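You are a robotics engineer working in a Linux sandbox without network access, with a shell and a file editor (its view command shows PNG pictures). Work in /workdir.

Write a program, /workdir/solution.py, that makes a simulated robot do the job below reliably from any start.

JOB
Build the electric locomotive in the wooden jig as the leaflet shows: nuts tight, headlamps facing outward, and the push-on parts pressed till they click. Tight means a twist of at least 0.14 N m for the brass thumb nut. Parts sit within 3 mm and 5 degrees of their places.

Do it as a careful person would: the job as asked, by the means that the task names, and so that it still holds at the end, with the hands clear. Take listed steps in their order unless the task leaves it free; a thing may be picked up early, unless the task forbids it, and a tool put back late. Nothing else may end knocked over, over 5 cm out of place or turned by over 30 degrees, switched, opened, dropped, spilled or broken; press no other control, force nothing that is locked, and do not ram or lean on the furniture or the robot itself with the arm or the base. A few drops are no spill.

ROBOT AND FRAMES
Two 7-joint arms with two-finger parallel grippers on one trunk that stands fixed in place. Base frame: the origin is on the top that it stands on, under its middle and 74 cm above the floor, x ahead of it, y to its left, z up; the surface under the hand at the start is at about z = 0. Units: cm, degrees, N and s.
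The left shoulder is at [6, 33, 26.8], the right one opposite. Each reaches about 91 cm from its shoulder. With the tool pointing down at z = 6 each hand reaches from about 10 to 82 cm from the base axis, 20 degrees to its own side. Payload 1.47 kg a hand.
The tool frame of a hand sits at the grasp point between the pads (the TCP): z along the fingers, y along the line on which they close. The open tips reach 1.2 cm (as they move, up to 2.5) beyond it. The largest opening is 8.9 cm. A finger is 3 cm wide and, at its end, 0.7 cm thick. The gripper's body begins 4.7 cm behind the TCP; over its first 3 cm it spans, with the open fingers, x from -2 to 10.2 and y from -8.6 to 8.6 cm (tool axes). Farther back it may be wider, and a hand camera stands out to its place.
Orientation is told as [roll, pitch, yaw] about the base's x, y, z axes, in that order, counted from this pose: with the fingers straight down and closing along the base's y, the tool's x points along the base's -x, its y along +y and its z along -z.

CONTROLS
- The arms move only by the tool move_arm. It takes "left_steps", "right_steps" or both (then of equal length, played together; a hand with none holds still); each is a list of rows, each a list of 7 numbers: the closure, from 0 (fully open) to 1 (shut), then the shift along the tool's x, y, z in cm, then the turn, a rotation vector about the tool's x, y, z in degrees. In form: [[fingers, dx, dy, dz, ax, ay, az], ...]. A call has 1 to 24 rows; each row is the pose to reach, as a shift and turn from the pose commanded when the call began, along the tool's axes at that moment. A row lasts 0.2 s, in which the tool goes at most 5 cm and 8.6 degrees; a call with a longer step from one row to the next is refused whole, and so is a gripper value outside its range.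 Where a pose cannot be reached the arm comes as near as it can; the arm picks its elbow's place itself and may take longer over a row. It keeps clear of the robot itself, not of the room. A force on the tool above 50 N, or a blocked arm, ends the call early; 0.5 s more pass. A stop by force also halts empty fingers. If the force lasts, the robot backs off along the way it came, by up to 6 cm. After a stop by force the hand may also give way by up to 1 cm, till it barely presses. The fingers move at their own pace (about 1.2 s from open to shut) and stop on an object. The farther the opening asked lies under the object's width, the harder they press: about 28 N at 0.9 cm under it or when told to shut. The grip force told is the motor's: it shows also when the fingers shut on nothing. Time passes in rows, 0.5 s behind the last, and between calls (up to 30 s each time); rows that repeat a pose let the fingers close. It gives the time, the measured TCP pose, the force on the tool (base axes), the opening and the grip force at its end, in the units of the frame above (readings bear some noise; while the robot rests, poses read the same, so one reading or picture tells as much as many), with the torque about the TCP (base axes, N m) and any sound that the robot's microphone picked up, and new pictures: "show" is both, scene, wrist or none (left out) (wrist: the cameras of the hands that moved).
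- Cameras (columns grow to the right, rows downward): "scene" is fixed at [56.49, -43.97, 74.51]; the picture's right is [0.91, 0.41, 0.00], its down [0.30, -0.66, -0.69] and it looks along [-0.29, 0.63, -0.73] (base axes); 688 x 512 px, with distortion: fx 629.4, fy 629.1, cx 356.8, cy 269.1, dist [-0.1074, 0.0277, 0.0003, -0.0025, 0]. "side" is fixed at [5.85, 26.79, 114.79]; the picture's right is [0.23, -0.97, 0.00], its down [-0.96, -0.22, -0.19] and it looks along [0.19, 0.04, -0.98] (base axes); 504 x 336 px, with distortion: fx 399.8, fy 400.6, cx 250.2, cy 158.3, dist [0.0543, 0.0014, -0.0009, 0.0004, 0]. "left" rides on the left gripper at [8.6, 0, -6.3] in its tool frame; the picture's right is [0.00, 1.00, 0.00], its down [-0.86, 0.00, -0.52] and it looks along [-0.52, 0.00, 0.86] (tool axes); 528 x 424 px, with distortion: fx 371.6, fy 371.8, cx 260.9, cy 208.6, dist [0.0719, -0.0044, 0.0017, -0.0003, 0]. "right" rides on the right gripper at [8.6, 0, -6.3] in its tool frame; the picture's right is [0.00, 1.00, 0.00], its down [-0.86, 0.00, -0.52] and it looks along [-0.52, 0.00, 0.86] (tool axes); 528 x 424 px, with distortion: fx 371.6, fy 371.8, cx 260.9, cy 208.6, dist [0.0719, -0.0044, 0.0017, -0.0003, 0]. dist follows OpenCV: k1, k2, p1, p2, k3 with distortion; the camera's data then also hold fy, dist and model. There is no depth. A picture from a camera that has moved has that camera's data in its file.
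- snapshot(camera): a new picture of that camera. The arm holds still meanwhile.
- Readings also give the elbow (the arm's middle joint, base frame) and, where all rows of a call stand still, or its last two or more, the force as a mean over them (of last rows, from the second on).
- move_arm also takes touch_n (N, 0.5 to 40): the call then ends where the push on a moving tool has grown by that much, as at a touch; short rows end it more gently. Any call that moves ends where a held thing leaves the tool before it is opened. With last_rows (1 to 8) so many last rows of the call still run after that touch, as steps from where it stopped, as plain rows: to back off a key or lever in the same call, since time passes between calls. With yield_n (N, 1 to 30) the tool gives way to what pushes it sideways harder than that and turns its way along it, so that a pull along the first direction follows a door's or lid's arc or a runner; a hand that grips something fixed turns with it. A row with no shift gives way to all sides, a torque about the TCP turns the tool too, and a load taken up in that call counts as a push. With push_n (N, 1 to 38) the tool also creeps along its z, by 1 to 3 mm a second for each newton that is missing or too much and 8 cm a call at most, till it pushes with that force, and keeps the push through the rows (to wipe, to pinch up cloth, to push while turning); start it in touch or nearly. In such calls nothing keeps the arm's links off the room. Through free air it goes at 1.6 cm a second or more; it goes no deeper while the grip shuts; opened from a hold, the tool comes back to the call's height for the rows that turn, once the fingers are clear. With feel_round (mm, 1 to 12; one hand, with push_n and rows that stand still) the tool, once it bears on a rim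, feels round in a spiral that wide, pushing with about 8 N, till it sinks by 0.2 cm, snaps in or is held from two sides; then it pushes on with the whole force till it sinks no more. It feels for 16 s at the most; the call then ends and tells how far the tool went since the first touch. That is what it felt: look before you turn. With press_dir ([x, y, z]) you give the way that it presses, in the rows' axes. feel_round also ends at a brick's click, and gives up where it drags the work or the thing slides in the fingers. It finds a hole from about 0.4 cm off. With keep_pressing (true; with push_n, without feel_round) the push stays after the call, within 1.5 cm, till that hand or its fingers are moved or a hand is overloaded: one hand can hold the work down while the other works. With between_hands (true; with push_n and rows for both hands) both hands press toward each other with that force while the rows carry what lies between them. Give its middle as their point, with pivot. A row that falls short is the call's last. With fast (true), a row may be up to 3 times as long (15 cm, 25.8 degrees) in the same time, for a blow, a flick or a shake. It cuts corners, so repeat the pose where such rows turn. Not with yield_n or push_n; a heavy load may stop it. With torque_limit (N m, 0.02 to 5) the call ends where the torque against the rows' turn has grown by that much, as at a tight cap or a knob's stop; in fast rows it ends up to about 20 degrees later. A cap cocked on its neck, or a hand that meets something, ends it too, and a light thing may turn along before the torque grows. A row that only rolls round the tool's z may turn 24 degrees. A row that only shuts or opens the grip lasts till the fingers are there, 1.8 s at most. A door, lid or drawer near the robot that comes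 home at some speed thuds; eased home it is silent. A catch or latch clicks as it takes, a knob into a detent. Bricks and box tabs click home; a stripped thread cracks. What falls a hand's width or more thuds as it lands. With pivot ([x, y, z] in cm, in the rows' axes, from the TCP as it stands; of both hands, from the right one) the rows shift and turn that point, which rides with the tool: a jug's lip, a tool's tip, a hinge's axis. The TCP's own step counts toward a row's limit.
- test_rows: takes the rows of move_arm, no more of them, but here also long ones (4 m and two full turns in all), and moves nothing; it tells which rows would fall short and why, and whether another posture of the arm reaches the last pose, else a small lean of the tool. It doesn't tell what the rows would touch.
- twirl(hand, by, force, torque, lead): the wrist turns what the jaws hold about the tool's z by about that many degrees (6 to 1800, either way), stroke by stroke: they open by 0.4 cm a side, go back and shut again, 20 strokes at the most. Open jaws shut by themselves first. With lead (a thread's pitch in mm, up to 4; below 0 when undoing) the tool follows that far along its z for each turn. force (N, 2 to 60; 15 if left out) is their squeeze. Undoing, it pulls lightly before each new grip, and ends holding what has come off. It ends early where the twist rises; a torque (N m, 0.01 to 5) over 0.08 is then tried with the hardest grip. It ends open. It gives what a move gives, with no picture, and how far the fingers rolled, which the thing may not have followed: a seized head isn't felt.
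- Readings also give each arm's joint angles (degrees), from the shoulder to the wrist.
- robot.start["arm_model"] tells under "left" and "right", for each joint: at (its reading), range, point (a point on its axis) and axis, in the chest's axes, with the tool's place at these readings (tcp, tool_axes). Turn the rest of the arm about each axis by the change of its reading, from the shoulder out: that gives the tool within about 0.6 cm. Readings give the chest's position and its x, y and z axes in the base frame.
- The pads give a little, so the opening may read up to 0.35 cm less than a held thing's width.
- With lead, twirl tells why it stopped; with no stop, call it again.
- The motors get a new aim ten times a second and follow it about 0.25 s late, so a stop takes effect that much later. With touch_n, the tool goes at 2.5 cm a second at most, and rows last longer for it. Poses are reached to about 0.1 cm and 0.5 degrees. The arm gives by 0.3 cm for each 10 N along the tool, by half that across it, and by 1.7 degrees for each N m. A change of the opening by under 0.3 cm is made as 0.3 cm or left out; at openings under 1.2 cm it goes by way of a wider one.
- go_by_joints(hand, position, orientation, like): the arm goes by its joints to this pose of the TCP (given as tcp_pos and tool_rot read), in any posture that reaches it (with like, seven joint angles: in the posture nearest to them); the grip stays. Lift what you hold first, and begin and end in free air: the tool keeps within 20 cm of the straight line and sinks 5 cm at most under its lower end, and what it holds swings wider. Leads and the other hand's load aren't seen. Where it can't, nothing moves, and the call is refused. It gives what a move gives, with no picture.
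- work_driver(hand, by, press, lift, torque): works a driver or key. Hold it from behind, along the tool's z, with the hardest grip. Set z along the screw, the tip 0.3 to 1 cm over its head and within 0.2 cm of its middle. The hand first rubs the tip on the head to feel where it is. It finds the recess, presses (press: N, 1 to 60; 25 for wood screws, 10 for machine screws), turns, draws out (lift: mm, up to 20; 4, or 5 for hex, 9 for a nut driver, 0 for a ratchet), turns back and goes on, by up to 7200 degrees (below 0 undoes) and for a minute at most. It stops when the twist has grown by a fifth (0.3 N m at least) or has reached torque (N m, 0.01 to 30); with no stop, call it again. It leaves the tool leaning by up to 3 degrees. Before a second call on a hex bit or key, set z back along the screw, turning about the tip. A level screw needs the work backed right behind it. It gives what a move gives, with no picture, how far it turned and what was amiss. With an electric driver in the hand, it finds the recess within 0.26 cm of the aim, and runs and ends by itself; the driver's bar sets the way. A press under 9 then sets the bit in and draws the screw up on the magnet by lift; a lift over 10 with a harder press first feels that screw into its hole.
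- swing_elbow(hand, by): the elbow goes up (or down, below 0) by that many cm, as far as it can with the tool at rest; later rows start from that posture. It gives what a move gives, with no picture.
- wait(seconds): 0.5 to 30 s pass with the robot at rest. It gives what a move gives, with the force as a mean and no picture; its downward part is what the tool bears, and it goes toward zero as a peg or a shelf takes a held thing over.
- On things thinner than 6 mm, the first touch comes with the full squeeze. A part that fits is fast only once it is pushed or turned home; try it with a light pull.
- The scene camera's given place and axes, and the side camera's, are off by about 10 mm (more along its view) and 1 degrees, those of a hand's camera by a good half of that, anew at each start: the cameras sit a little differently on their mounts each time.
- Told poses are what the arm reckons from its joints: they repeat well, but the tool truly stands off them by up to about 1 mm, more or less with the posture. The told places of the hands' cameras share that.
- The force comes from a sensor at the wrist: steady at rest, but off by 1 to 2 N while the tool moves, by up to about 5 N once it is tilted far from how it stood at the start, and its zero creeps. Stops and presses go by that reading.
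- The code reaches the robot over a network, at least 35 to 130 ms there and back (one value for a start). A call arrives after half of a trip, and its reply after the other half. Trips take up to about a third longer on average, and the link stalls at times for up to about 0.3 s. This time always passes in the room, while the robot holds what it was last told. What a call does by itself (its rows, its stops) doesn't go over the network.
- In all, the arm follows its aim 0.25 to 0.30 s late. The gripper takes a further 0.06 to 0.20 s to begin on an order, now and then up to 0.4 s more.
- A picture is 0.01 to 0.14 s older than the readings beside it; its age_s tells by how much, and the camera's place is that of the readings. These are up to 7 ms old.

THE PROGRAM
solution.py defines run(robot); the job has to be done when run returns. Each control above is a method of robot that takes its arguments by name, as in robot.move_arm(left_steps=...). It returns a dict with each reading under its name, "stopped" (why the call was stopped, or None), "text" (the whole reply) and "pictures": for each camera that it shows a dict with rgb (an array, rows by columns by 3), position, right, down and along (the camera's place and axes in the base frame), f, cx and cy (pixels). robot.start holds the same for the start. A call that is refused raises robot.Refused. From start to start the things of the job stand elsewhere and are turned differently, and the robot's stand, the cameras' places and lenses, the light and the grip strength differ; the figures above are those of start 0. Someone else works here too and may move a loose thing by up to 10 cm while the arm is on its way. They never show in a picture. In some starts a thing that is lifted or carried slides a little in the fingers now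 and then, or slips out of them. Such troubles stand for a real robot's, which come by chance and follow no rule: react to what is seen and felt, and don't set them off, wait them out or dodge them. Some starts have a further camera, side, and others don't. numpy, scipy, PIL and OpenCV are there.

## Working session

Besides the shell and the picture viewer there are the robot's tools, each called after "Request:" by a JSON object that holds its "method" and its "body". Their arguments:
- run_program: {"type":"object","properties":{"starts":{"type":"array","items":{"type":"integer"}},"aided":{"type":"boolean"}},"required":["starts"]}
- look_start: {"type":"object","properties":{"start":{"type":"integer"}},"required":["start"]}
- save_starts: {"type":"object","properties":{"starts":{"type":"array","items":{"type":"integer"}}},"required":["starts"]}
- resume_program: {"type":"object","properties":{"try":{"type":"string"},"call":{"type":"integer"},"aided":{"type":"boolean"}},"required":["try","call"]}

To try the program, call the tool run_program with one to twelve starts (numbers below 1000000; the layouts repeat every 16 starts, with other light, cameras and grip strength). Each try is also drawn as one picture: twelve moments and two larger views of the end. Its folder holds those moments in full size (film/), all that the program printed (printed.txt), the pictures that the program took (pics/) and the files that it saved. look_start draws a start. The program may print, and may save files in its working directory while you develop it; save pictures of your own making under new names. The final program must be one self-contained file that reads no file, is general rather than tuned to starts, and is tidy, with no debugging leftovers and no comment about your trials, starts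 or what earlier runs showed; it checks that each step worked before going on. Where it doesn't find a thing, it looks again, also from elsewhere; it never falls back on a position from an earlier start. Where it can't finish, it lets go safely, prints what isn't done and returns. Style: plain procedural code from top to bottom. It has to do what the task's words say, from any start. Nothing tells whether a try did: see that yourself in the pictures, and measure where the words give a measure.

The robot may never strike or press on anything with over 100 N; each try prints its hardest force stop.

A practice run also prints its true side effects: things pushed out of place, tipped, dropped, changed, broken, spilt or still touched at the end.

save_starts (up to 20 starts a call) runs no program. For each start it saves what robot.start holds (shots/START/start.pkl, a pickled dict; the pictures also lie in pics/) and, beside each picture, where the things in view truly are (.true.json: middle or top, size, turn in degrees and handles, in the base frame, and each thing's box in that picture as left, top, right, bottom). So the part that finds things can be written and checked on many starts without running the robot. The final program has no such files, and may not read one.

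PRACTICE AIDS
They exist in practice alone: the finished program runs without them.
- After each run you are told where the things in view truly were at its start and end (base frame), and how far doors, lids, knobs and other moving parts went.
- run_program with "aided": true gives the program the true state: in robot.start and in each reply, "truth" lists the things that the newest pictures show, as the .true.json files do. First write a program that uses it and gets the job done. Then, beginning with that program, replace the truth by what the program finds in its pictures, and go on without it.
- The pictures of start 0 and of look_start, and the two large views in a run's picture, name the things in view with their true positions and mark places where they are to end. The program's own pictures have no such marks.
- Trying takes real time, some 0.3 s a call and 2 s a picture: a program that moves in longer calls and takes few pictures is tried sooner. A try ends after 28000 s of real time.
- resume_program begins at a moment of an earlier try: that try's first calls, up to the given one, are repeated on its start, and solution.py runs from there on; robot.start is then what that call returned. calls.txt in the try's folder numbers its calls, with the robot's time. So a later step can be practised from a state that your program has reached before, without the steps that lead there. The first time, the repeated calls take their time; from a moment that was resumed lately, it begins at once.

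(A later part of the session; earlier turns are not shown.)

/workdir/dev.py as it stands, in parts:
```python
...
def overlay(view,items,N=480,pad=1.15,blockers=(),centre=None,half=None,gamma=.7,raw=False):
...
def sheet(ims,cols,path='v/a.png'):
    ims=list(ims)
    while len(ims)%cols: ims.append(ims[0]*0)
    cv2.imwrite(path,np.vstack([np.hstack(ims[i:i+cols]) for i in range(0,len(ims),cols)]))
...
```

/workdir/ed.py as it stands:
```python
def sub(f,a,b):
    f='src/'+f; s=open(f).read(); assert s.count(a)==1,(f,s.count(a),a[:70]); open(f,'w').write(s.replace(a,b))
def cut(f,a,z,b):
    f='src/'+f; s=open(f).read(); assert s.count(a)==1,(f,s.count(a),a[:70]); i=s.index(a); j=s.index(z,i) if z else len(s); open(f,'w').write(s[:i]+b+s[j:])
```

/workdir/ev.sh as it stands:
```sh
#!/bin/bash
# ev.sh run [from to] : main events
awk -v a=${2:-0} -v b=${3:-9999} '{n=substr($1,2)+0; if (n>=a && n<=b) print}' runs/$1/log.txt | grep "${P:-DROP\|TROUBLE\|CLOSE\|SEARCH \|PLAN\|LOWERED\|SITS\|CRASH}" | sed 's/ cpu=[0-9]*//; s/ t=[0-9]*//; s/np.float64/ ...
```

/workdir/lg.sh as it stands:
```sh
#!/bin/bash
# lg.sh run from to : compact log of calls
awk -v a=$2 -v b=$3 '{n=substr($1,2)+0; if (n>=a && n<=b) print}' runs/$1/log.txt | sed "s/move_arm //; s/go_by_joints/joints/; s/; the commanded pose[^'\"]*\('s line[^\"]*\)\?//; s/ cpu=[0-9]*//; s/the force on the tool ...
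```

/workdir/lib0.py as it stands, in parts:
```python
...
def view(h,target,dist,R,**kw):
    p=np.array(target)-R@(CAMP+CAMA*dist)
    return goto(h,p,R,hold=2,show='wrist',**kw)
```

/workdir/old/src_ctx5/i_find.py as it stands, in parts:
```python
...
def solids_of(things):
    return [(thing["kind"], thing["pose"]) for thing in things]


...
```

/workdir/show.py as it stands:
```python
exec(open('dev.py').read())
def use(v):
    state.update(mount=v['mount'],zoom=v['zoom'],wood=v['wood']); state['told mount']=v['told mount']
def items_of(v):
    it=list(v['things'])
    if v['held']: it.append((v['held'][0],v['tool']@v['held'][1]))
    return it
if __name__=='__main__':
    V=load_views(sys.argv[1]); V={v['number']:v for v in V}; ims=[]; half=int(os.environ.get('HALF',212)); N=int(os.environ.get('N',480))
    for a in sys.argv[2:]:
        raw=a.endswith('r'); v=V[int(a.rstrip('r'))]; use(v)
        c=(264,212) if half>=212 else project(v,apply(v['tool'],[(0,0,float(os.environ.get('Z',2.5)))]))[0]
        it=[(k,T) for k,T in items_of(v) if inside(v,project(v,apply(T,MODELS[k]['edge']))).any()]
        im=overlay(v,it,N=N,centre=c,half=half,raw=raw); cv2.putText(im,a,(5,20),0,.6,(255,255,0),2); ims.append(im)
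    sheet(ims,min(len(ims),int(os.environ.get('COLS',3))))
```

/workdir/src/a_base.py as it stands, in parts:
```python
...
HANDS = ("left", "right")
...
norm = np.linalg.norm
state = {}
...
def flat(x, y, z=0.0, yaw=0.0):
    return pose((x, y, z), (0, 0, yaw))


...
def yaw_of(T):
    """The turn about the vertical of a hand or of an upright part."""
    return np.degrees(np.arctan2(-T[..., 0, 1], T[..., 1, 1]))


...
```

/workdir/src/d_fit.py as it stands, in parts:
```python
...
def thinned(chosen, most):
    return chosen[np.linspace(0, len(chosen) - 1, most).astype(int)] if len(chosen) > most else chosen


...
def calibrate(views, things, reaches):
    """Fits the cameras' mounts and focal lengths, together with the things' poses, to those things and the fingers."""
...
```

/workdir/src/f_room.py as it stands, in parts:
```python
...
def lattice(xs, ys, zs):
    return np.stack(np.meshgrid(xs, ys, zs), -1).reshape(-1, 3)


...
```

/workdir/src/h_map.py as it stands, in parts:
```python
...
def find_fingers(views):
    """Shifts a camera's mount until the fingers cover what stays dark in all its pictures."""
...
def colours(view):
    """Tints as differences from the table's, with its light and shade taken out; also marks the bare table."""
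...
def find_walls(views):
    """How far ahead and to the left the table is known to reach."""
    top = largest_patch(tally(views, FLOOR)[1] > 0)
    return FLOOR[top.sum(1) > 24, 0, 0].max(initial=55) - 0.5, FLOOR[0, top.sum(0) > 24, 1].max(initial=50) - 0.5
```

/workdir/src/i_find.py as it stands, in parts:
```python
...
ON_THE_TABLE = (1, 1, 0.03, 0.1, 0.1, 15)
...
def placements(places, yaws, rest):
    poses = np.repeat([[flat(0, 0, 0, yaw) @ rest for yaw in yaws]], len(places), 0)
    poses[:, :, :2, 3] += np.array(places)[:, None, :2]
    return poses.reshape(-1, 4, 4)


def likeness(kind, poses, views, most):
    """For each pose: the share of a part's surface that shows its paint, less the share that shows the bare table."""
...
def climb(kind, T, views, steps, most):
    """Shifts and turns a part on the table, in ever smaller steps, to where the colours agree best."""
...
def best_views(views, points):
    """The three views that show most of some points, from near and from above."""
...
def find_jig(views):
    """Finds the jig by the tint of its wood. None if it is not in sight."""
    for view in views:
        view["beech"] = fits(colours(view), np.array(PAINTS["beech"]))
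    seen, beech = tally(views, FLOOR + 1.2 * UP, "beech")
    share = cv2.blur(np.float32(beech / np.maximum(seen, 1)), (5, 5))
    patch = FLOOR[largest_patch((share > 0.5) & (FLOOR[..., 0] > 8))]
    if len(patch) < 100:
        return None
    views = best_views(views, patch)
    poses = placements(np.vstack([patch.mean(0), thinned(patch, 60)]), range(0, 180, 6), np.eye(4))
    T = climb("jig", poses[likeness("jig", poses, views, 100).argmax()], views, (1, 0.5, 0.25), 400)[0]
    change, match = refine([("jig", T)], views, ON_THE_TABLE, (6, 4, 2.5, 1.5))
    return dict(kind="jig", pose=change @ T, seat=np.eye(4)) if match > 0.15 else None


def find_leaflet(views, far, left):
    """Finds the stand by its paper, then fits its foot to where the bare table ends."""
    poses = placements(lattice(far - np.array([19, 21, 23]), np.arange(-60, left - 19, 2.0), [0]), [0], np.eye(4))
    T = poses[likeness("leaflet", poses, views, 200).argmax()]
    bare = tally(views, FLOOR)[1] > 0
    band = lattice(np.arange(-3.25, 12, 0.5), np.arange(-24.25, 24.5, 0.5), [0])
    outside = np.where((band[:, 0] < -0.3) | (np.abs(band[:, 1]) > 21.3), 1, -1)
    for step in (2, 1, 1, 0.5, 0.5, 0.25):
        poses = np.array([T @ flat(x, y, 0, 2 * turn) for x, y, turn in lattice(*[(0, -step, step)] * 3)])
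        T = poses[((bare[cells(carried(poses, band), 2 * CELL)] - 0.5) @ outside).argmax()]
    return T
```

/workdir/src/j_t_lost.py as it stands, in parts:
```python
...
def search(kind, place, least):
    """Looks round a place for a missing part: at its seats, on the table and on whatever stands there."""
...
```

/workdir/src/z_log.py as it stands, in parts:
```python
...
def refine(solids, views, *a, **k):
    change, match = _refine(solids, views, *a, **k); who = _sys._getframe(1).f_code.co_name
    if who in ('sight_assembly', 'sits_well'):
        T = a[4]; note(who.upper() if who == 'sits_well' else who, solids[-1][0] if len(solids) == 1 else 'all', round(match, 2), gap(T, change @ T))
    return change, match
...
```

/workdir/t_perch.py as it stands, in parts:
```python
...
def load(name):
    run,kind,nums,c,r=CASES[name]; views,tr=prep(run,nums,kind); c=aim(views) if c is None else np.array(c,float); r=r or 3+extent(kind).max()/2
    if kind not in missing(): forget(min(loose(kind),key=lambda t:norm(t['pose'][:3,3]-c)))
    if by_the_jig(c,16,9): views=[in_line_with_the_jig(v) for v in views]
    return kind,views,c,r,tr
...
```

Request:
{"method": "run_program", "body": {"starts": [32,33,34,35,36,37,38,39], "aided": false}}

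```text
start 32: the program ran to its end; ended at 1735 s after 869 calls; force stops 0; side effects: none; picture: runs/025_start32/film.png
truly, at the start (base frame, cm): cast chassis block middle [21.2, 32.7, 2.8], turned -81.0 degrees; red driving wheelset middle [29.3, 45.8, 1.4], turned -105.0 degrees; red driving wheelset middle [34.4, 57.9, 1.4], turned -113.0 degrees; twin-worm motor middle [19.1, 53.9, 1.0], turned 3.0 degrees; black footplate middle [42.7, 9.2, 1.1], turned 91.0 degrees; round ballast disc middle [62.3, 65.9, 0.7], turned -16.0 degrees; round ballast disc middle [49.2, 73.5, 0.7], turned 44.0 degrees; locomotive cab middle [45.4, 32.0, 2.6], turned 32.0 degrees; red bonnet middle [30.3, -6.0, 2.0], turned 168.0 degrees; red bonnet middle [34.2, 15.3, 2.0], turned -21.0 degrees; hook coupling middle [43.9, 41.9, 0.8], turned 41.0 degrees; hook coupling middle [48.5, 53.3, 0.8], turned -127.0 degrees; brass thumb nut middle [10.6, 59.7, 0.6], turned -17.0 degrees; brass thumb nut middle [37.1, 66.0, 0.6], turned 40.0 degrees; green decoder board middle [61.2, 56.5, 0.9], turned 7.0 degrees; small loudspeaker middle [15.7, 44.7, 0.7], turned -2.0 degrees
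truly, at the end (base frame, cm): cast chassis block middle [32.0, 32.0, 5.4], turned -90.0 degrees; red driving wheelset middle [31.9, 35.6, 3.7], turned -90.0 degrees; red driving wheelset middle [32.0, 28.3, 3.7], turned 90.0 degrees; twin-worm motor middle [31.9, 32.0, 4.8], turned -90.0 degrees; black footplate middle [31.9, 31.9, 5.2], turned -90.0 degrees; round ballast disc middle [32.0, 25.6, 6.4], turned -88.0 degrees; round ballast disc middle [32.0, 38.4, 6.4], turned 28.0 degrees; locomotive cab middle [31.9, 31.9, 8.3], turned -90.0 degrees; red bonnet middle [32.0, 25.9, 7.6], turned -90.0 degrees; red bonnet middle [31.9, 38.0, 7.6], turned 90.0 degrees; hook coupling middle [31.9, 43.2, 5.3], turned 90.0 degrees; hook coupling middle [32.0, 20.6, 5.3], turned -89.0 degrees; brass thumb nut middle [31.9, 38.4, 7.6], turned -54.0 degrees; brass thumb nut middle [32.0, 25.6, 7.6], turned -52.0 degrees; green decoder board middle [31.9, 31.9, 6.6], turned -90.0 degrees; small loudspeaker middle [31.9, 31.9, 7.4], turned 0.0 degrees
The locomotive is built.

start 33: the program ran to its end; ended at 2622 s after 1253 calls; force stops 0; side effects: none; picture: runs/025_start33/film.png
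truly, at the start (base frame, cm): cast chassis block middle [30.4, 0.0, 2.8], turned -111.0 degrees; red driving wheelset middle [21.7, 16.8, 1.4], turned -74.0 degrees; red driving wheelset middle [19.6, 23.5, 1.4], turned -105.0 degrees; twin-worm motor middle [19.9, 10.5, 1.0], turned 171.0 degrees; black footplate middle [32.2, -26.5, 1.1], turned -105.0 degrees; round ballast disc middle [35.0, 44.8, 0.7], turned 159.0 degrees; round ballast disc middle [28.3, 18.1, 0.7], turned 54.0 degrees; locomotive cab middle [14.1, 1.0, 2.6], turned 125.0 degrees; red bonnet middle [21.6, -22.8, 2.0], turned 108.0 degrees; red bonnet middle [13.6, -44.6, 2.0], turned -161.0 degrees; hook coupling middle [12.2, -9.7, 0.8], turned 97.0 degrees; hook coupling middle [10.7, 16.9, 0.8], turned 136.0 degrees; brass thumb nut middle [11.1, 12.5, 0.6], turned 86.0 degrees; brass thumb nut middle [40.5, 13.7, 0.6], turned -41.0 degrees; green decoder board middle [39.4, 34.8, 0.9], turned -174.0 degrees; small loudspeaker middle [0.0, 15.9, 0.7], turned 30.0 degrees
truly, at the end (base frame, cm): cast chassis block middle [22.0, -3.0, 5.4], turned -90.0 degrees; red driving wheelset middle [21.9, 0.5, 3.7], turned 90.0 degrees; red driving wheelset middle [21.9, -6.7, 3.7], turned -90.0 degrees; twin-worm motor middle [21.9, -3.0, 4.8], turned -90.0 degrees; black footplate middle [22.0, -3.0, 5.2], turned -90.0 degrees; round ballast disc middle [22.0, -9.4, 6.4], turned 11.0 degrees; locomotive cab middle [22.0, -3.0, 8.3], turned 90.0 degrees; red bonnet middle [22.0, -9.1, 7.6], turned -90.0 degrees; red bonnet middle [22.0, 3.1, 7.6], turned 90.0 degrees; hook coupling middle [22.0, 8.3, 5.3], turned 90.0 degrees; hook coupling middle [22.0, -14.2, 5.3], turned -90.0 degrees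; brass thumb nut middle [22.0, -9.4, 7.6], turned 102.0 degrees; brass thumb nut middle [22.0, 3.4, 7.6], turned 147.0 degrees; green decoder board middle [22.0, -3.0, 6.6], turned 90.0 degrees; small loudspeaker middle [22.0, -3.0, 7.4], turned 8.0 degrees; grey cab roof middle [22.0, -3.0, 11.7], turned 90.0 degrees
Trying again, as the disc slipped out of the fingers.
Trying again, as the fingers did not get the disc as they should.
Trying again, as the disc slipped out of the fingers.
Trying again, as the nut slipped out of the fingers.
Trying again, as the board has slid in the fingers.
Trying again, as the left arm has no clear way.
Trying again, as the left arm has no clear way.
Trying again, as the left arm has no clear way.
The locomotive is built.

start 34: the program ran to its end; ended at 1745 s after 852 calls; force stops 0; side effects: none; picture: runs/025_start34/film.png
truly, at the start (base frame, cm): cast chassis block middle [38.8, 43.6, 2.8], turned 112.0 degrees; red driving wheelset middle [30.6, 49.8, 1.4], turned -77.0 degrees; red driving wheelset middle [23.6, 50.6, 1.4], turned -89.0 degrees; twin-worm motor middle [11.0, 51.3, 1.0], turned 88.0 degrees; black footplate middle [43.1, 18.1, 1.1], turned -96.0 degrees; round ballast disc middle [13.7, 61.3, 0.7], turned 42.0 degrees; round ballast disc middle [47.0, 46.2, 0.7], turned 86.0 degrees; locomotive cab middle [23.3, 32.3, 2.6], turned 110.0 degrees; red bonnet middle [33.1, 16.7, 2.0], turned 131.0 degrees; red bonnet middle [25.7, 3.7, 2.0], turned -122.0 degrees; hook coupling middle [25.8, 38.6, 0.8], turned -168.0 degrees; hook coupling middle [28.0, 44.6, 0.8], turned -44.0 degrees; brass thumb nut middle [47.2, 53.7, 0.6], turned 20.0 degrees; brass thumb nut middle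 [50.9, 73.6, 0.6], turned 46.0 degrees; green decoder board middle [26.5, 59.8, 0.9], turned -105.0 degrees; small loudspeaker middle [47.2, 64.8, 0.7], turned -87.0 degrees
truly, at the end (base frame, cm): cast chassis block middle [32.0, 32.0, 5.4], turned 90.0 degrees; red driving wheelset middle [31.9, 28.4, 3.7], turned -90.0 degrees; red driving wheelset middle [31.9, 35.6, 3.7], turned -90.0 degrees; twin-worm motor middle [31.9, 32.0, 4.8], turned 91.0 degrees; black footplate middle [32.0, 31.9, 5.2], turned -90.0 degrees; round ballast disc middle [31.9, 38.4, 6.4], turned 10.0 degrees; round ballast disc middle [31.9, 25.6, 6.4], turned 119.0 degrees; locomotive cab middle [32.0, 31.9, 8.3], turned 90.0 degrees; red bonnet middle [31.9, 38.0, 7.6], turned 90.0 degrees; red bonnet middle [32.0, 25.8, 7.6], turned -90.0 degrees; hook coupling middle [32.0, 20.6, 5.3], turned -90.0 degrees; hook coupling middle [31.9, 43.2, 5.3], turned 90.0 degrees; brass thumb nut middle [32.0, 38.4, 7.6], turned 97.0 degrees; small loudspeaker middle [32.0, 31.9, 7.4], turned 139.0 degrees; grey cab roof middle [32.0, 31.9, 11.7], turned -90.0 degrees; roof pantograph middle [32.0, 31.9, 13.7], turned 90.0 degrees
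Trying again, as the fingers did not get the wheelset as they should.
The locomotive is built.

start 35: the program ran to its end; ended at 2543 s after 1210 calls; force stops 0; side effects: none; picture: runs/025_start35/film.png
truly, at the start (base frame, cm): cast chassis block middle [42.7, 8.0, 2.8], turned 81.0 degrees; red driving wheelset middle [20.0, 9.3, 1.4], turned -109.0 degrees; red driving wheelset middle [28.6, 22.1, 1.4], turned -89.0 degrees; twin-worm motor middle [37.6, 23.2, 1.0], turned 43.0 degrees; black footplate middle [39.6, -21.8, 1.1], turned -177.0 degrees; round ballast disc middle [63.3, 25.6, 0.7], turned 21.0 degrees; round ballast disc middle [12.7, 21.4, 0.7], turned -141.0 degrees; locomotive cab middle [17.1, -23.7, 2.6], turned -148.0 degrees; red bonnet middle [37.7, -41.6, 2.0], turned -116.0 degrees; red bonnet middle [58.1, -33.7, 2.0], turned -138.0 degrees; hook coupling middle [26.7, -12.2, 0.8], turned -109.0 degrees; hook coupling middle [24.8, 15.4, 0.8], turned -169.0 degrees; brass thumb nut middle [34.7, 34.2, 0.6], turned -139.0 degrees; brass thumb nut middle [34.0, 14.5, 0.6], turned -13.0 degrees; green decoder board middle [22.0, 34.2, 0.9], turned 148.0 degrees; small loudspeaker middle [50.6, 1.7, 0.7], turned -85.0 degrees
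truly, at the end (base frame, cm): cast chassis block middle [32.0, -2.9, 5.4], turned -90.0 degrees; red driving wheelset middle [32.0, -6.5, 3.7], turned 90.0 degrees; red driving wheelset middle [32.0, 0.6, 3.7], turned -90.0 degrees; black footplate middle [32.0, -2.9, 5.2], turned -90.0 degrees; locomotive cab middle [32.0, -2.9, 8.3], turned -90.0 degrees; red bonnet middle [32.0, 3.2, 7.6], turned 90.0 degrees; red bonnet middle [32.0, -9.0, 7.6], turned -90.0 degrees; hook coupling middle [32.0, -14.1, 5.3], turned -91.0 degrees; grey cab roof middle [32.0, -2.9, 11.7], turned 90.0 degrees; roof pantograph middle [32.0, -2.9, 13.7], turned -90.0 degrees; black headlamp middle [32.0, 5.1, 9.9], turned 90.0 degrees; black headlamp middle [32.0, -10.9, 9.9], turned -90.0 degrees
Trying again, as the wheelset has slid in the fingers.
Trying again, as the disc slipped out of the fingers.
Trying again, as the nut slipped out of the fingers.
Trying again, as the speaker has slid in the fingers.
Trying again, as the bonnet slipped out of the fingers.
Trying again, as the bonnet has slid in the fingers.
Trying again, as the pantograph slipped out of the fingers.
The locomotive is built.

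start 36: the program ran to its end; ended at 2468 s after 1226 calls; force stops 0; side effects: none; picture: runs/025_start36/film.png
truly, at the start (base frame, cm): cast chassis block middle [45.0, 4.0, 2.8], turned -93.0 degrees; red driving wheelset middle [18.8, 3.5, 1.4], turned -98.0 degrees; red driving wheelset middle [32.6, 17.1, 1.4], turned -70.0 degrees; twin-worm motor middle [21.8, 16.1, 1.0], turned 142.0 degrees; black footplate middle [40.8, -22.2, 1.1], turned -89.0 degrees; round ballast disc middle [30.5, 23.9, 0.7], turned 97.0 degrees; round ballast disc middle [13.8, 14.7, 0.7], turned 69.0 degrees; locomotive cab middle [24.6, -7.0, 2.6], turned 80.0 degrees; red bonnet middle [50.2, -46.6, 2.0], turned -110.0 degrees; red bonnet middle [35.8, -39.6, 2.0], turned -152.0 degrees; hook coupling middle [62.0, 21.6, 0.8], turned 61.0 degrees; hook coupling middle [35.4, 35.5, 0.8], turned 109.0 degrees; brass thumb nut middle [18.8, 26.3, 0.6], turned -41.0 degrees; brass thumb nut middle [39.3, 14.5, 0.6], turned 153.0 degrees; green decoder board middle [24.4, 2.6, 0.9], turned 169.0 degrees; small loudspeaker middle [48.0, 30.1, 0.7], turned 22.0 degrees
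truly, at the end (base frame, cm): cast chassis block middle [32.0, -8.0, 5.4], turned -90.0 degrees; red driving wheelset middle [31.9, -11.6, 3.7], turned 90.0 degrees; red driving wheelset middle [31.9, -4.4, 3.7], turned 90.0 degrees; twin-worm motor middle [32.0, -8.0, 4.8], turned 90.0 degrees; black footplate middle [32.0, -8.1, 5.2], turned -89.0 degrees; round ballast disc middle [32.0, -1.6, 6.4], turned 99.0 degrees; locomotive cab middle [31.9, -8.0, 8.3], turned 91.0 degrees; red bonnet middle [31.9, -1.9, 7.6], turned 91.0 degrees; red bonnet middle [32.0, -14.2, 7.6], turned -89.0 degrees; hook coupling middle [32.1, -19.4, 5.3], turned -89.0 degrees; hook coupling middle [31.8, 3.2, 5.3], turned 90.0 degrees; brass thumb nut middle [32.0, -1.6, 7.6], turned 74.0 degrees; small loudspeaker middle [32.0, -8.1, 7.4], turned 43.0 degrees; grey cab roof middle [31.9, -8.0, 11.7], turned -89.0 degrees; roof pantograph middle [31.9, -8.0, 13.7], turned -89.0 degrees; black headlamp middle [31.9, 0.0, 9.9], turned 91.0 degrees
Trying again, as the footplate has slid in the fingers.
Trying again, as the disc has slid in the fingers.
Trying again, as the cab has slid in the fingers.
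Trying again, as the bonnet has slid in the fingers.
Trying again, as the fingers met something on their way to the lamp.
Trying again, as the fingers met something on their way to the lamp.
Trying again, as the fingers met something on their way to the lamp.
Trying again, as the fingers met something on their way to the lamp.
Trying again, as the fingers met something on their way to the lamp.
Trying again, as the right arm stopped on its way.
Trying again, as the fingers met something on their way to the lamp.
Trying again, as the fingers met something on their way to the lamp.
Trying again, as the fingers met something on their way to the lamp.
Trying again, as the fingers met something on their way to the lamp.
Trying again, as the fingers met something on their way to the lamp.
Trying again, as the fingers met something on their way to the lamp.
Giving up, as the fingers met something on their way to the lamp.
Not done: a lamp is not fitted.

start 37: the program ran to its end; ended at 2238 s after 1059 calls; force stops 0; side effects: none; picture: runs/025_start37/film.png
truly, at the start (base frame, cm): cast chassis block middle [40.4, 29.5, 2.8], turned -83.0 degrees; red driving wheelset middle [36.8, 16.0, 1.4], turned -66.0 degrees; red driving wheelset middle [17.3, 35.4, 1.4], turned -125.0 degrees; twin-worm motor middle [19.1, -0.5, 1.0], turned 112.0 degrees; black footplate middle [40.4, -5.3, 1.1], turned -85.0 degrees; round ballast disc middle [51.4, 45.0, 0.7], turned 52.0 degrees; round ballast disc middle [5.6, 43.8, 0.7], turned 169.0 degrees; locomotive cab middle [38.0, -37.3, 2.6], turned 159.0 degrees; red bonnet middle [15.8, -23.9, 2.0], turned 21.0 degrees; red bonnet middle [31.2, -9.5, 2.0], turned -39.0 degrees; hook coupling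 middle [29.6, 28.7, 0.8], turned -61.0 degrees; hook coupling middle [25.4, 39.2, 0.8], turned -132.0 degrees; brass thumb nut middle [26.7, 34.0, 0.6], turned -10.0 degrees; brass thumb nut middle [32.3, 49.1, 0.6], turned -79.0 degrees; green decoder board middle [20.0, 41.9, 0.9], turned -9.0 degrees; small loudspeaker middle [17.9, 9.9, 0.7], turned -154.0 degrees
truly, at the end (base frame, cm): cast chassis block middle [27.0, 7.0, 5.4], turned -90.0 degrees; red driving wheelset middle [26.9, 10.6, 3.7], turned -90.0 degrees; red driving wheelset middle [27.0, 3.5, 3.7], turned 90.0 degrees; twin-worm motor middle [26.9, 7.0, 4.8], turned -90.0 degrees; black footplate middle [26.9, 7.0, 5.2], turned 90.0 degrees; round ballast disc middle [27.0, 0.7, 6.4], turned -69.0 degrees; round ballast disc middle [26.9, 13.4, 6.4], turned -4.0 degrees; locomotive cab middle [26.9, 7.0, 8.3], turned 90.0 degrees; red bonnet middle [26.9, 13.1, 7.6], turned 90.0 degrees; red bonnet middle [26.9, 0.9, 7.6], turned -90.0 degrees; hook coupling middle [26.9, 18.3, 5.3], turned 91.0 degrees; hook coupling middle [26.9, -4.3, 5.3], turned -91.0 degrees; green decoder board middle [26.9, 7.0, 6.6], turned 90.0 degrees; small loudspeaker middle [26.9, 7.0, 7.4], turned 140.0 degrees; grey cab roof middle [26.9, 7.0, 11.7], turned -90.0 degrees; roof pantograph middle [26.9, 7.0, 13.7], turned -90.0 degrees
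Trying again, as the wheelset has slid in the fingers.
Trying again, as the cab has slid in the fingers.
Trying again, as the bonnet has slid in the fingers.
Trying again, as the pantograph has slid in the fingers.
The locomotive is built.

start 38: the program ran to its end; ended at 2051 s after 905 calls; force stops 0; side effects: none; picture: runs/025_start38/film.png
truly, at the start (base frame, cm): cast chassis block middle [43.6, 21.0, 2.8], turned 173.0 degrees; red driving wheelset middle [41.4, 11.7, 1.4], turned -120.0 degrees; red driving wheelset middle [26.9, 27.0, 1.4], turned -108.0 degrees; twin-worm motor middle [61.4, 23.2, 1.0], turned 172.0 degrees; black footplate middle [25.7, -12.3, 1.1], turned 175.0 degrees; round ballast disc middle [17.2, 30.9, 0.7], turned 69.0 degrees; round ballast disc middle [13.8, 10.6, 0.7], turned -22.0 degrees; locomotive cab middle [36.6, -42.7, 2.6], turned 139.0 degrees; red bonnet middle [26.3, -27.8, 2.0], turned -79.0 degrees; red bonnet middle [35.1, -23.8, 2.0], turned 33.0 degrees; hook coupling middle [27.1, -4.3, 0.8], turned 79.0 degrees; hook coupling middle [27.7, 16.6, 0.8], turned 160.0 degrees; brass thumb nut middle [57.3, 29.6, 0.6], turned -24.0 degrees; brass thumb nut middle [27.5, 34.4, 0.6], turned 45.0 degrees; green decoder board middle [37.7, 50.3, 0.9], turned -39.0 degrees; small loudspeaker middle [41.0, 37.6, 0.7], turned -69.0 degrees
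truly, at the end (base frame, cm): cast chassis block middle [31.9, 0.0, 5.2], turned 92.0 degrees; red driving wheelset middle [31.8, 3.3, 3.0], turned -88.0 degrees; red driving wheelset middle [45.2, 1.5, 1.4], turned -90.0 degrees; twin-worm motor middle [61.4, 23.2, 1.0], turned 172.0 degrees; black footplate middle [25.7, -12.3, 1.1], turned 175.0 degrees; round ballast disc middle [17.2, 30.9, 0.7], turned 69.0 degrees; round ballast disc middle [13.8, 10.6, 0.7], turned -22.0 degrees; locomotive cab middle [36.6, -42.7, 2.6], turned 139.0 degrees; red bonnet middle [26.3, -27.8, 2.0], turned -79.0 degrees; red bonnet middle [35.1, -23.8, 2.0], turned 33.0 degrees; hook coupling middle [18.5, -2.4, 0.8], turned 136.0 degrees; hook coupling middle [27.7, 16.6, 0.8], turned 160.0 degrees; brass thumb nut middle [57.3, 29.6, 0.6], turned -24.0 degrees; brass thumb nut middle [27.5, 34.4, 0.6], turned 45.0 degrees; green decoder board middle [37.7, 50.3, 0.9], turned -39.0 degrees; small loudspeaker middle [41.0, 37.6, 0.7], turned -69.0 degrees
Trying again, as the wheelset does not go into its seat.
Trying again, as the wheelset does not go into its seat.
Trying again, as the wheelset is not where it was.
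Trying again, as the wheelset does not go into its seat.
Trying again, as the wheelset does not go into its seat.
Trying again, as the wheelset does not go into its seat.
Trying again, as the wheelset does not go into its seat.
Trying again, as the wheelset does not go into its seat.
Trying again, as the wheelset does not go into its seat.
Trying again, as the wheelset does not go into its seat.
Trying again, as the wheelset does not go into its seat.
Trying again, as the wheelset does not go into its seat.
Giving up, as the wheelset does not go into its seat.
Not done: a wheelset is not fitted; a motor is not fitted; a footplate is not fitted; a disc is not fitted; a nut is not fitted; a board is not fitted; a speaker is not fitted; a cab is not fitted; a bonnet is not fitted; a coupling is not fitted; a roof is not fitted; a pantograph is not fitted; a lamp is not fitted.

start 39: the program ran to its end; ended at 1859 s after 895 calls; force stops 0; side effects: none; picture: runs/025_start39/film.png
truly, at the start (base frame, cm): cast chassis block middle [47.7, 7.4, 2.8], turned -74.0 degrees; red driving wheelset middle [30.8, 6.0, 1.4], turned -71.0 degrees; red driving wheelset middle [21.1, 17.6, 1.4], turned -104.0 degrees; twin-worm motor middle [37.6, 11.2, 1.0], turned -108.0 degrees; black footplate middle [47.6, -18.1, 1.1], turned -82.0 degrees; round ballast disc middle [14.7, 24.3, 0.7], turned -65.0 degrees; round ballast disc middle [37.0, 25.9, 0.7], turned 146.0 degrees; locomotive cab middle [25.5, -41.1, 2.6], turned 72.0 degrees; red bonnet middle [36.3, -23.4, 2.0], turned 115.0 degrees; red bonnet middle [52.1, -39.5, 2.0], turned 111.0 degrees; hook coupling middle [37.2, -9.0, 0.8], turned 32.0 degrees; hook coupling middle [47.3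, 22.1, 0.8], turned 111.0 degrees; brass thumb nut middle [23.2, 2.6, 0.6], turned 107.0 degrees; brass thumb nut middle [37.1, 19.1, 0.6], turned -4.0 degrees; green decoder board middle [50.1, 30.2, 0.9], turned 149.0 degrees; small loudspeaker middle [28.3, 16.3, 0.7], turned -141.0 degrees
truly, at the end (base frame, cm): cast chassis block middle [32.0, -8.0, 5.4], turned 90.0 degrees; red driving wheelset middle [32.0, -11.6, 3.7], turned -90.0 degrees; red driving wheelset middle [31.9, -4.4, 3.7], turned -90.0 degrees; twin-worm motor middle [32.0, -8.0, 4.8], turned 90.0 degrees; black footplate middle [32.0, -7.9, 5.2], turned -90.0 degrees; round ballast disc middle [31.9, -14.4, 6.4], turned -11.0 degrees; round ballast disc middle [32.0, -1.6, 6.4], turned -32.0 degrees; locomotive cab middle [32.0, -8.0, 8.3], turned 90.0 degrees; red bonnet middle [32.0, -1.9, 7.6], turned 90.0 degrees; red bonnet middle [32.0, -14.1, 7.6], turned -90.0 degrees; hook coupling middle [32.0, 3.4, 5.3], turned 89.0 degrees; hook coupling middle [32.1, -19.2, 5.3], turned -88.0 degrees; brass thumb nut middle [32.0, -14.4, 7.6], turned 53.0 degrees; brass thumb nut middle [32.0, -1.6, 7.6], turned 169.0 degrees; green decoder board middle [32.0, -7.9, 6.6], turned 90.0 degrees; small loudspeaker middle [32.0, -7.9, 7.4], turned 64.0 degrees
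The locomotive is built.
```

```bash
cd /workdir; W=170 ./ev.sh 025_start38 0 330
```

```text
[93] CLOSE footplate False 0.33 perched [25.67 -12.62 2.74] up [0.07 -0.11 -0.99] truth []
[93] PLAN coupling left 19.8 False [26.98 -4.88 0] [19.05 -2.8 0] w 1.2 tilt 0 up 1.0
[113] PLAN chassis right 0.0 True [43.64 20.92 0] [32. -1.6 2.55] w 2.4 tilt 0 up 1.0
[143] LOWERED chassis right [0.81 -0.09 0.19 -0.02 -1.54 -0.03]
[149] SITS_WELL chassis 0.46 [0.11 -0.01 0.17 -0.13 2.24 0.28]
[149] PLAN wheelset right 0.6 True [41.41 11.66 0] [32.1 1.15 2.2] w 3.8 tilt 0 up 1.0
[176] LOWERED wheelset right [0 0.04 -0.48 -0.17 0.29 -0.2]
[182] SITS_WELL wheelset 0.54 [-0.31 -0.06 -0.3 0.31 0.02 -0.33]
[185] SITS_WELL wheelset 0.55 [0.01 0.01 -0.11 -0.47 -0 0.4]
[185] PLAN wheelset right 7.6 False [26.87 26.96 0] [32.12 26.12 0] w 2.9 tilt -10 up 1.0
[202] PLAN wheelset right 0.0 True [32.12 26.12 0] [32.12 -4.98 2.2] w 3.8 tilt 0 up 1.0
[238] TROUBLE the wheelset does not go into its seat
[238] LOWERED wheelset right [-0.07 -0.02 2.2 -0.2 -0.1 -0.21]
[257] CLOSE wheelset True 0.74 rest [45.49 -5.08 -0.06] up [0 0 1.] truth []
[257] PLAN wheelset left 0.0 True [45.49 -5.08 0] [32.18 -5.15 2.2] w 3.8 tilt 0 up 1.0
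[295] TROUBLE the wheelset does not go into its seat
[295] LOWERED wheelset left [0.04 -0.01 2.1 -0.06 0.43 0.27]
[318] CLOSE wheelset True 0.67 rest [45.32 -5.08 -0.02] up [-0 0 1.] truth []
[318] PLAN wheelset left 0.0 True [45.32 -5.08 0] [31.88 -4.92 2.2] w 3.8 tilt 0 up 1.0
[325] TROUBLE the wheelset is not where it was
```

```bash
cd /workdir && W=200 ./lg.sh 025_start38 0 150 | grep -v " > \| view " | head -50;  HALF=212 N=400 COLS=4 python show.py 025_start38 1 2 6 7
```

```text
[40 t=54] SURVEY missing ['footplate'] least [('wheelset',np.float64(0.4)),('board',np.float64(0.39)),('motor',np.float64(0.37))] walls (np.float64(74.125),np.float64(66.125)) MB 340
[93 t=167] shift right 0.41 [ 0.47 -0.11 -0.25]
[93 t=167] shift right 0.35 [ 0.46 -0.12 0.07]
[93 t=167] shift right 0.36 [ 0.06 -0.08 -0.01]
[93 t=167] CLOSE footplate False 0.33 perched [ 25.67 -12.62 2.74] up [ 0.07 -0.11 -0.99] truth []
[93 t=167] MAP gone [] new [] missing ['footplate'] clutter 32425
[93 t=167] PLAN coupling left 19.8 False [26.98 -4.88 0. ] [19.05 -2.8 0. ] w 1.2 tilt 0 up 1
[100 t=210] relocate coupling True 0.68 [-0.03 0.1 0. 0. 0. -0.28]
[106 t=219] took coupling 0.58 [0.04 0.01 0. ] [-0. 0. -0.61] w 1.25
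[110 t=224] grip coupling 0.57 [0.01 0.01 0. ] [ 0. -0.23 0.46] w 1.25
[113 t=231] PLAN chassis right 0 True [43.64 20.92 0. ] [32. -1.6 2.55] w 2.4 tilt 0 up 1
[122 t=247] relocate chassis True 0.57 [-0.08 -0.08 0. -0. 0.01 0.04]
[128 t=257] took chassis 0.71 [0.08 0. 0. ] [-0.03 0.01 0.01] w 2.4
[133 t=264] grip chassis 0.77 [-0. -0. 0.] [-0.07 -0.13 0.05] w 2.4
[133 t=264] shift right 0.27 [-0.37 -0.14 -0.17]
[133 t=264] sight_assembly jig 0.28 [ 0. -0. -0. -0. 0. -0.02]
[137 t=269] grip chassis 0.75 [-0.01 -0. 0. ] [-0.07 -0.15 -0.01] w 2.4
[137 t=269] shift right 0.36 [-0.52 0.01 0.07]
[137 t=269] sight_assembly jig 0.36 [ 0. 0. -0. -0. 0. -0.]
[138 t=271] home [32.13 -2.62 5.41] -90
[143 t=290] LOWERED chassis right [ 0.81 -0.09 0.19 -0.02 -1.54 -0.03]
[149 t=298] shift right 0.39 [0.05 0.01 0.29]
[149 t=298] sight_assembly jig 0.42 [ 0. -0. -0. 0. 0. -0.07]
[149 t=298] SITS_WELL chassis 0.46 [ 0.11 -0.01 0.17 -0.13 2.24 0.28]
[149 t=298] PLAN wheelset right 0.6 True [41.41 11.66 0. ] [32.1 1.15 2.2 ] w 3.8 tilt 0 up 1
```

View /workdir/v/a.png

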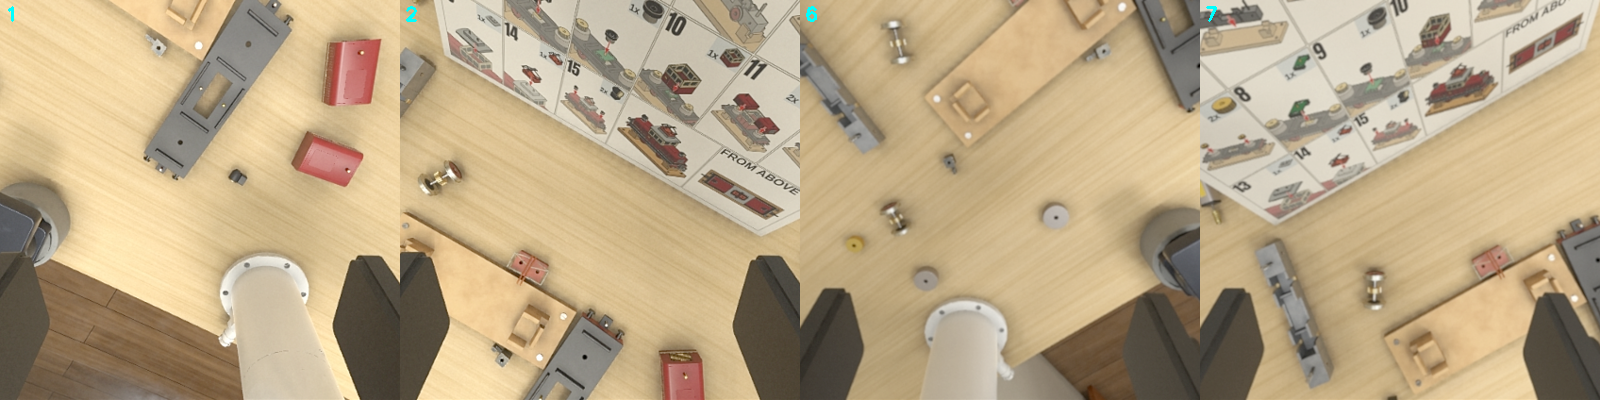

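```bash
cd /workdir && cat > t_jig.py <<'EOF'
exec(open('dev.py').read()); import gzip
TRUE={0:(32,32),1:(22,-3),2:(32,32),3:(32,-3),4:(32,-8),5:(27,7),6:(32,2),7:(32,-8),8:(32,2),9:(32,52),10:(27,17),11:(32,2),12:(32,12),13:(32,-3),14:(32,7),15:(32,-3)}
def prepare(run):
    c=sorted(glob.glob(f'runs/{run}/ck_*'))[0]; st=pickle.load(gzip.open(c))
    n=int(re.search(r'\[(\d+) t.*SURVEY',open(f'runs/{run}/log.txt').read())[1]); V=[]
    with open(f'runs/{run}/views.pkl','rb') as f:
        while True:
            v=pickle.load(f)
            if v['call']>n: break
            v['rgb']=cv2.imdecode(v['rgb'],1); V.append(v)
    state.clear(); state.update(st); state.update(mount=dict(st['told mount']),zoom=dict.fromkeys(HANDS,1.),things=[],leaflet=flat(200,0),walls=(60,56))
    first=[v for v in V if v['number']<10]
    for h in HANDS: find_fingers([v for v in first if v['hand']==h][:5])
    calibrate(first,[],(4,3,2,1.5)); state['walls']=find_walls(V)
    return V,st
if __name__=='__main__':
    V,st=prepare(sys.argv[1]); jig=find_jig(V); print(jig['pose'][:3,3],yaw_of(jig['pose']))
    ims=[]
    for n in map(int,sys.argv[2:]):
        v=V[n]; im=v['rgb'][:,:,::-1].copy(); im[v['beech']]=(255,120,0); im[np.isnan(colours(v)[...,1])]=(0,0,255)
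        ims.append(overlay(dict(v,rgb=im[:,:,::-1].copy()),[('jig',jig['pose'])],N=400,centre=(264,212),half=264,gamma=1))
    sheet(ims,4)
EOF
python t_jig.py 025_start38 1 2 6 7
```

```text
[32.02 -1.65 -0.03] 90.0252957295239
```

View /workdir/v/a.png

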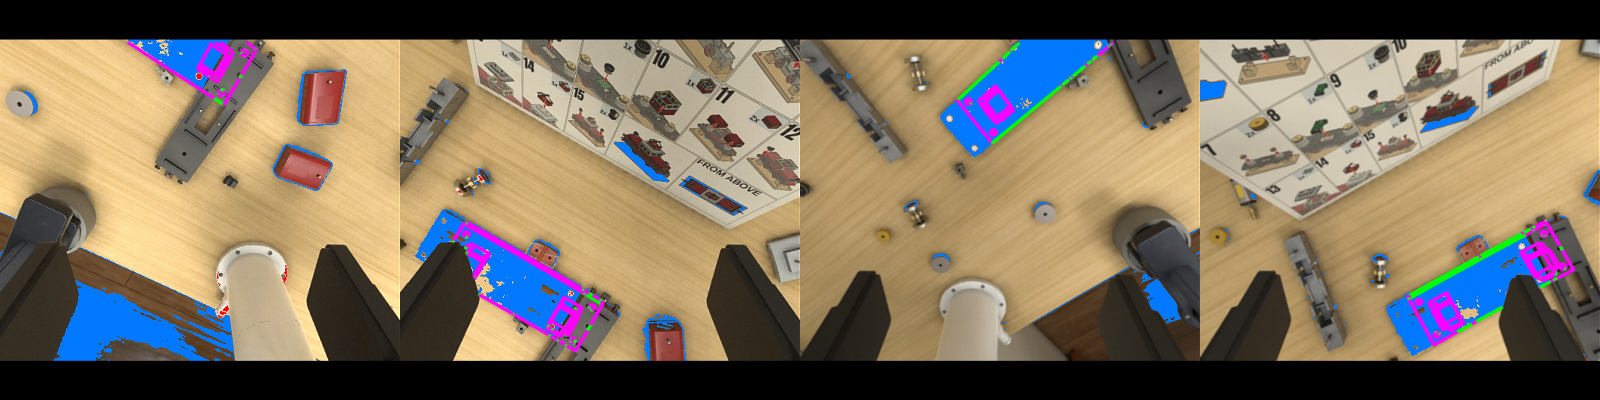

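```bash
cd /workdir && cat > e1.py <<'EOF'
from ed import *
cut('i_find.py', '''    views = best_views(views, patch)
    poses = placements(np.vstack([patch.mean(0)''', 'def find_leaflet', '''    views = [dict(view, bare=~view["beech"]) for view in best_views(views, patch)]
    poses = placements(np.vstack([patch.mean(0), thinned(patch, 60)]), range(0, 180, 6), np.eye(4))
    T = climb("jig", poses[likeness("jig", poses, views, 100).argmax()], views, (1, 0.5, 0.25), 400)[0]
    starts = [T @ flat(x, y) for x, y, _ in lattice(np.arange(-5, 5.1, 0.5), (-0.6, 0, 0.6), [0])]
    T, match, _ = max((fitted("jig", start, views, ON_THE_TABLE) for start in starts), key=lambda fit: fit[1])
    return dict(kind="jig", pose=T, seat=np.eye(4), merit=match) if match > 0.15 else None


''')
EOF
python e1.py; cat > t1.py <<'EOF'
exec(open('t_jig.py').read().split("if __name__")[0])
_f=fitted
def fitted(*a):
    r=_f(*a); ALL.append(r); return r
for run in sys.argv[1:]:
    V,st=prepare(run); ALL=[]; t=time.process_time(); jig=find_jig(V); t=time.process_time()-t; c=TRUE[int(run.split('start')[1])%16]
    err=lambda T:norm(T[:2,3]-c)
    mid=ALL[[i for i in range(len(ALL))][len(ALL)//2]]
    wrong=max([m for T,m,_ in ALL if err(T)>0.8],default=0)
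    calibrate(V,[jig],(5,3,2)); m=refine(solids_of([jig]),V,(.1,.1,.003,.003,.003,.3),(2.5,1.5,1.2))[1]
    print(run,'err',round(err(jig['pose']),2),'match',round(jig['merit'],2),'colour start err',round(err(mid[0]),1),'best wrong',round(wrong,2),'after',round(m,2),round(t,1),flush=True)
EOF
A=$(ls runs | grep "^025\|^024\|^022\|^019" | while read r; do ls runs/$r/ck_* >/dev/null 2>&1 && grep -q SURVEY runs/$r/log.txt && echo $r; done); echo $A | wc -w; echo $A | tr ' ' '\n' | timeout 570 xargs -P2 -n4 python t1.py 2>&1 | sort
```

```text
32
019_start16 err 0.09 match 0.7 colour start err 0.1 best wrong 0.39 after 0.74 2.0
019_start17 err 0.03 match 0.66 colour start err 0.1 best wrong 0.39 after 0.77 1.4
019_start18 err 0.04 match 0.65 colour start err 0.3 best wrong 0.38 after 0.79 2.2
019_start19 err 0.09 match 0.37 colour start err 0.4 best wrong 0.27 after 0.75 1.4
019_start20 err 0.06 match 0.53 colour start err 0.2 best wrong 0.31 after 0.82 1.8
019_start21 err 0.09 match 0.65 colour start err 0.8 best wrong 0.36 after 0.77 0.9
019_start22 err 0.09 match 0.42 colour start err 0.2 best wrong 0.27 after 0.78 2.9
019_start23 err 0.13 match 0.32 colour start err 0.3 best wrong 0.24 after 0.7 1.9
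022_start10 err 0.14 match 0.61 colour start err 0.3 best wrong 0.38 after 0.71 1.7
022_start11 err 0.05 match 0.62 colour start err 0.2 best wrong 0.46 after 0.77 2.5
022_start12 err 0.15 match 0.63 colour start err 0.1 best wrong 0.4 after 0.69 2.2
022_start13 err 0.41 match 0.41 colour start err 0.5 best wrong 0.28 after 0.64 1.3
022_start14 err 0.06 match 0.37 colour start err 0.2 best wrong 0.31 after 0.75 2.5
022_start15 err 0.04 match 0.67 colour start err 0.1 best wrong 0.44 after 0.73 1.6
022_start8 err 0.17 match 0.61 colour start err 0.2 best wrong 0.37 after 0.81 1.9
022_start9 err 0.1 match 0.43 colour start err 0.2 best wrong 0.26 after 0.79 3.0
024_start24 err 0.14 match 0.61 colour start err 0.1 best wrong 0.39 after 0.74 1.8
024_start25 err 0.02 match 0.45 colour start err 0.2 best wrong 0.31 after 0.79 2.0
024_start26 err 0.32 match 0.58 colour start err 0.2 best wrong 0.36 after 0.69 1.5
024_start27 err 0.19 match 0.54 colour start err 0.1 best wrong 0.31 after 0.63 1.8
024_start28 err 0.14 match 0.72 colour start err 0.6 best wrong 0.44 after 0.73 1.6
024_start29 err 0.12 match 0.33 colour start err 0.3 best wrong 0.28 after 0.7 1.4
024_start30 err 0.1 match 0.54 colour start err 0.1 best wrong 0.34 after 0.75 1.9
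024_start31 err 0.04 match 0.43 colour start err 0.3 best wrong 0.28 after 0.79 1.3
025_start32 err 0.09 match 0.66 colour start err 0.1 best wrong 0.34 after 0.74 2.0
025_start33 err 0.14 match 0.47 colour start err 0.1 best wrong 0.31 after 0.71 1.3
025_start34 err 0.09 match 0.71 colour start err 0.2 best wrong 0.41 after 0.8 2.1
025_start35 err 0.06 match 0.6 colour start err 0.2 best wrong 0.38 after 0.77 1.6
025_start36 err 0.08 match 0.41 colour start err 0.2 best wrong 0.25 after 0.75 2.2
025_start37 err 0.08 match 0.55 colour start err 0.2 best wrong 0.35 after 0.68 1.0
025_start38 err 0.04 match 0.47 colour start err 0.2 best wrong 0.24 after 0.75 2.0
025_start39 err 0.22 match 0.39 colour start err 0.5 best wrong 0.25 after 0.77 2.3
```

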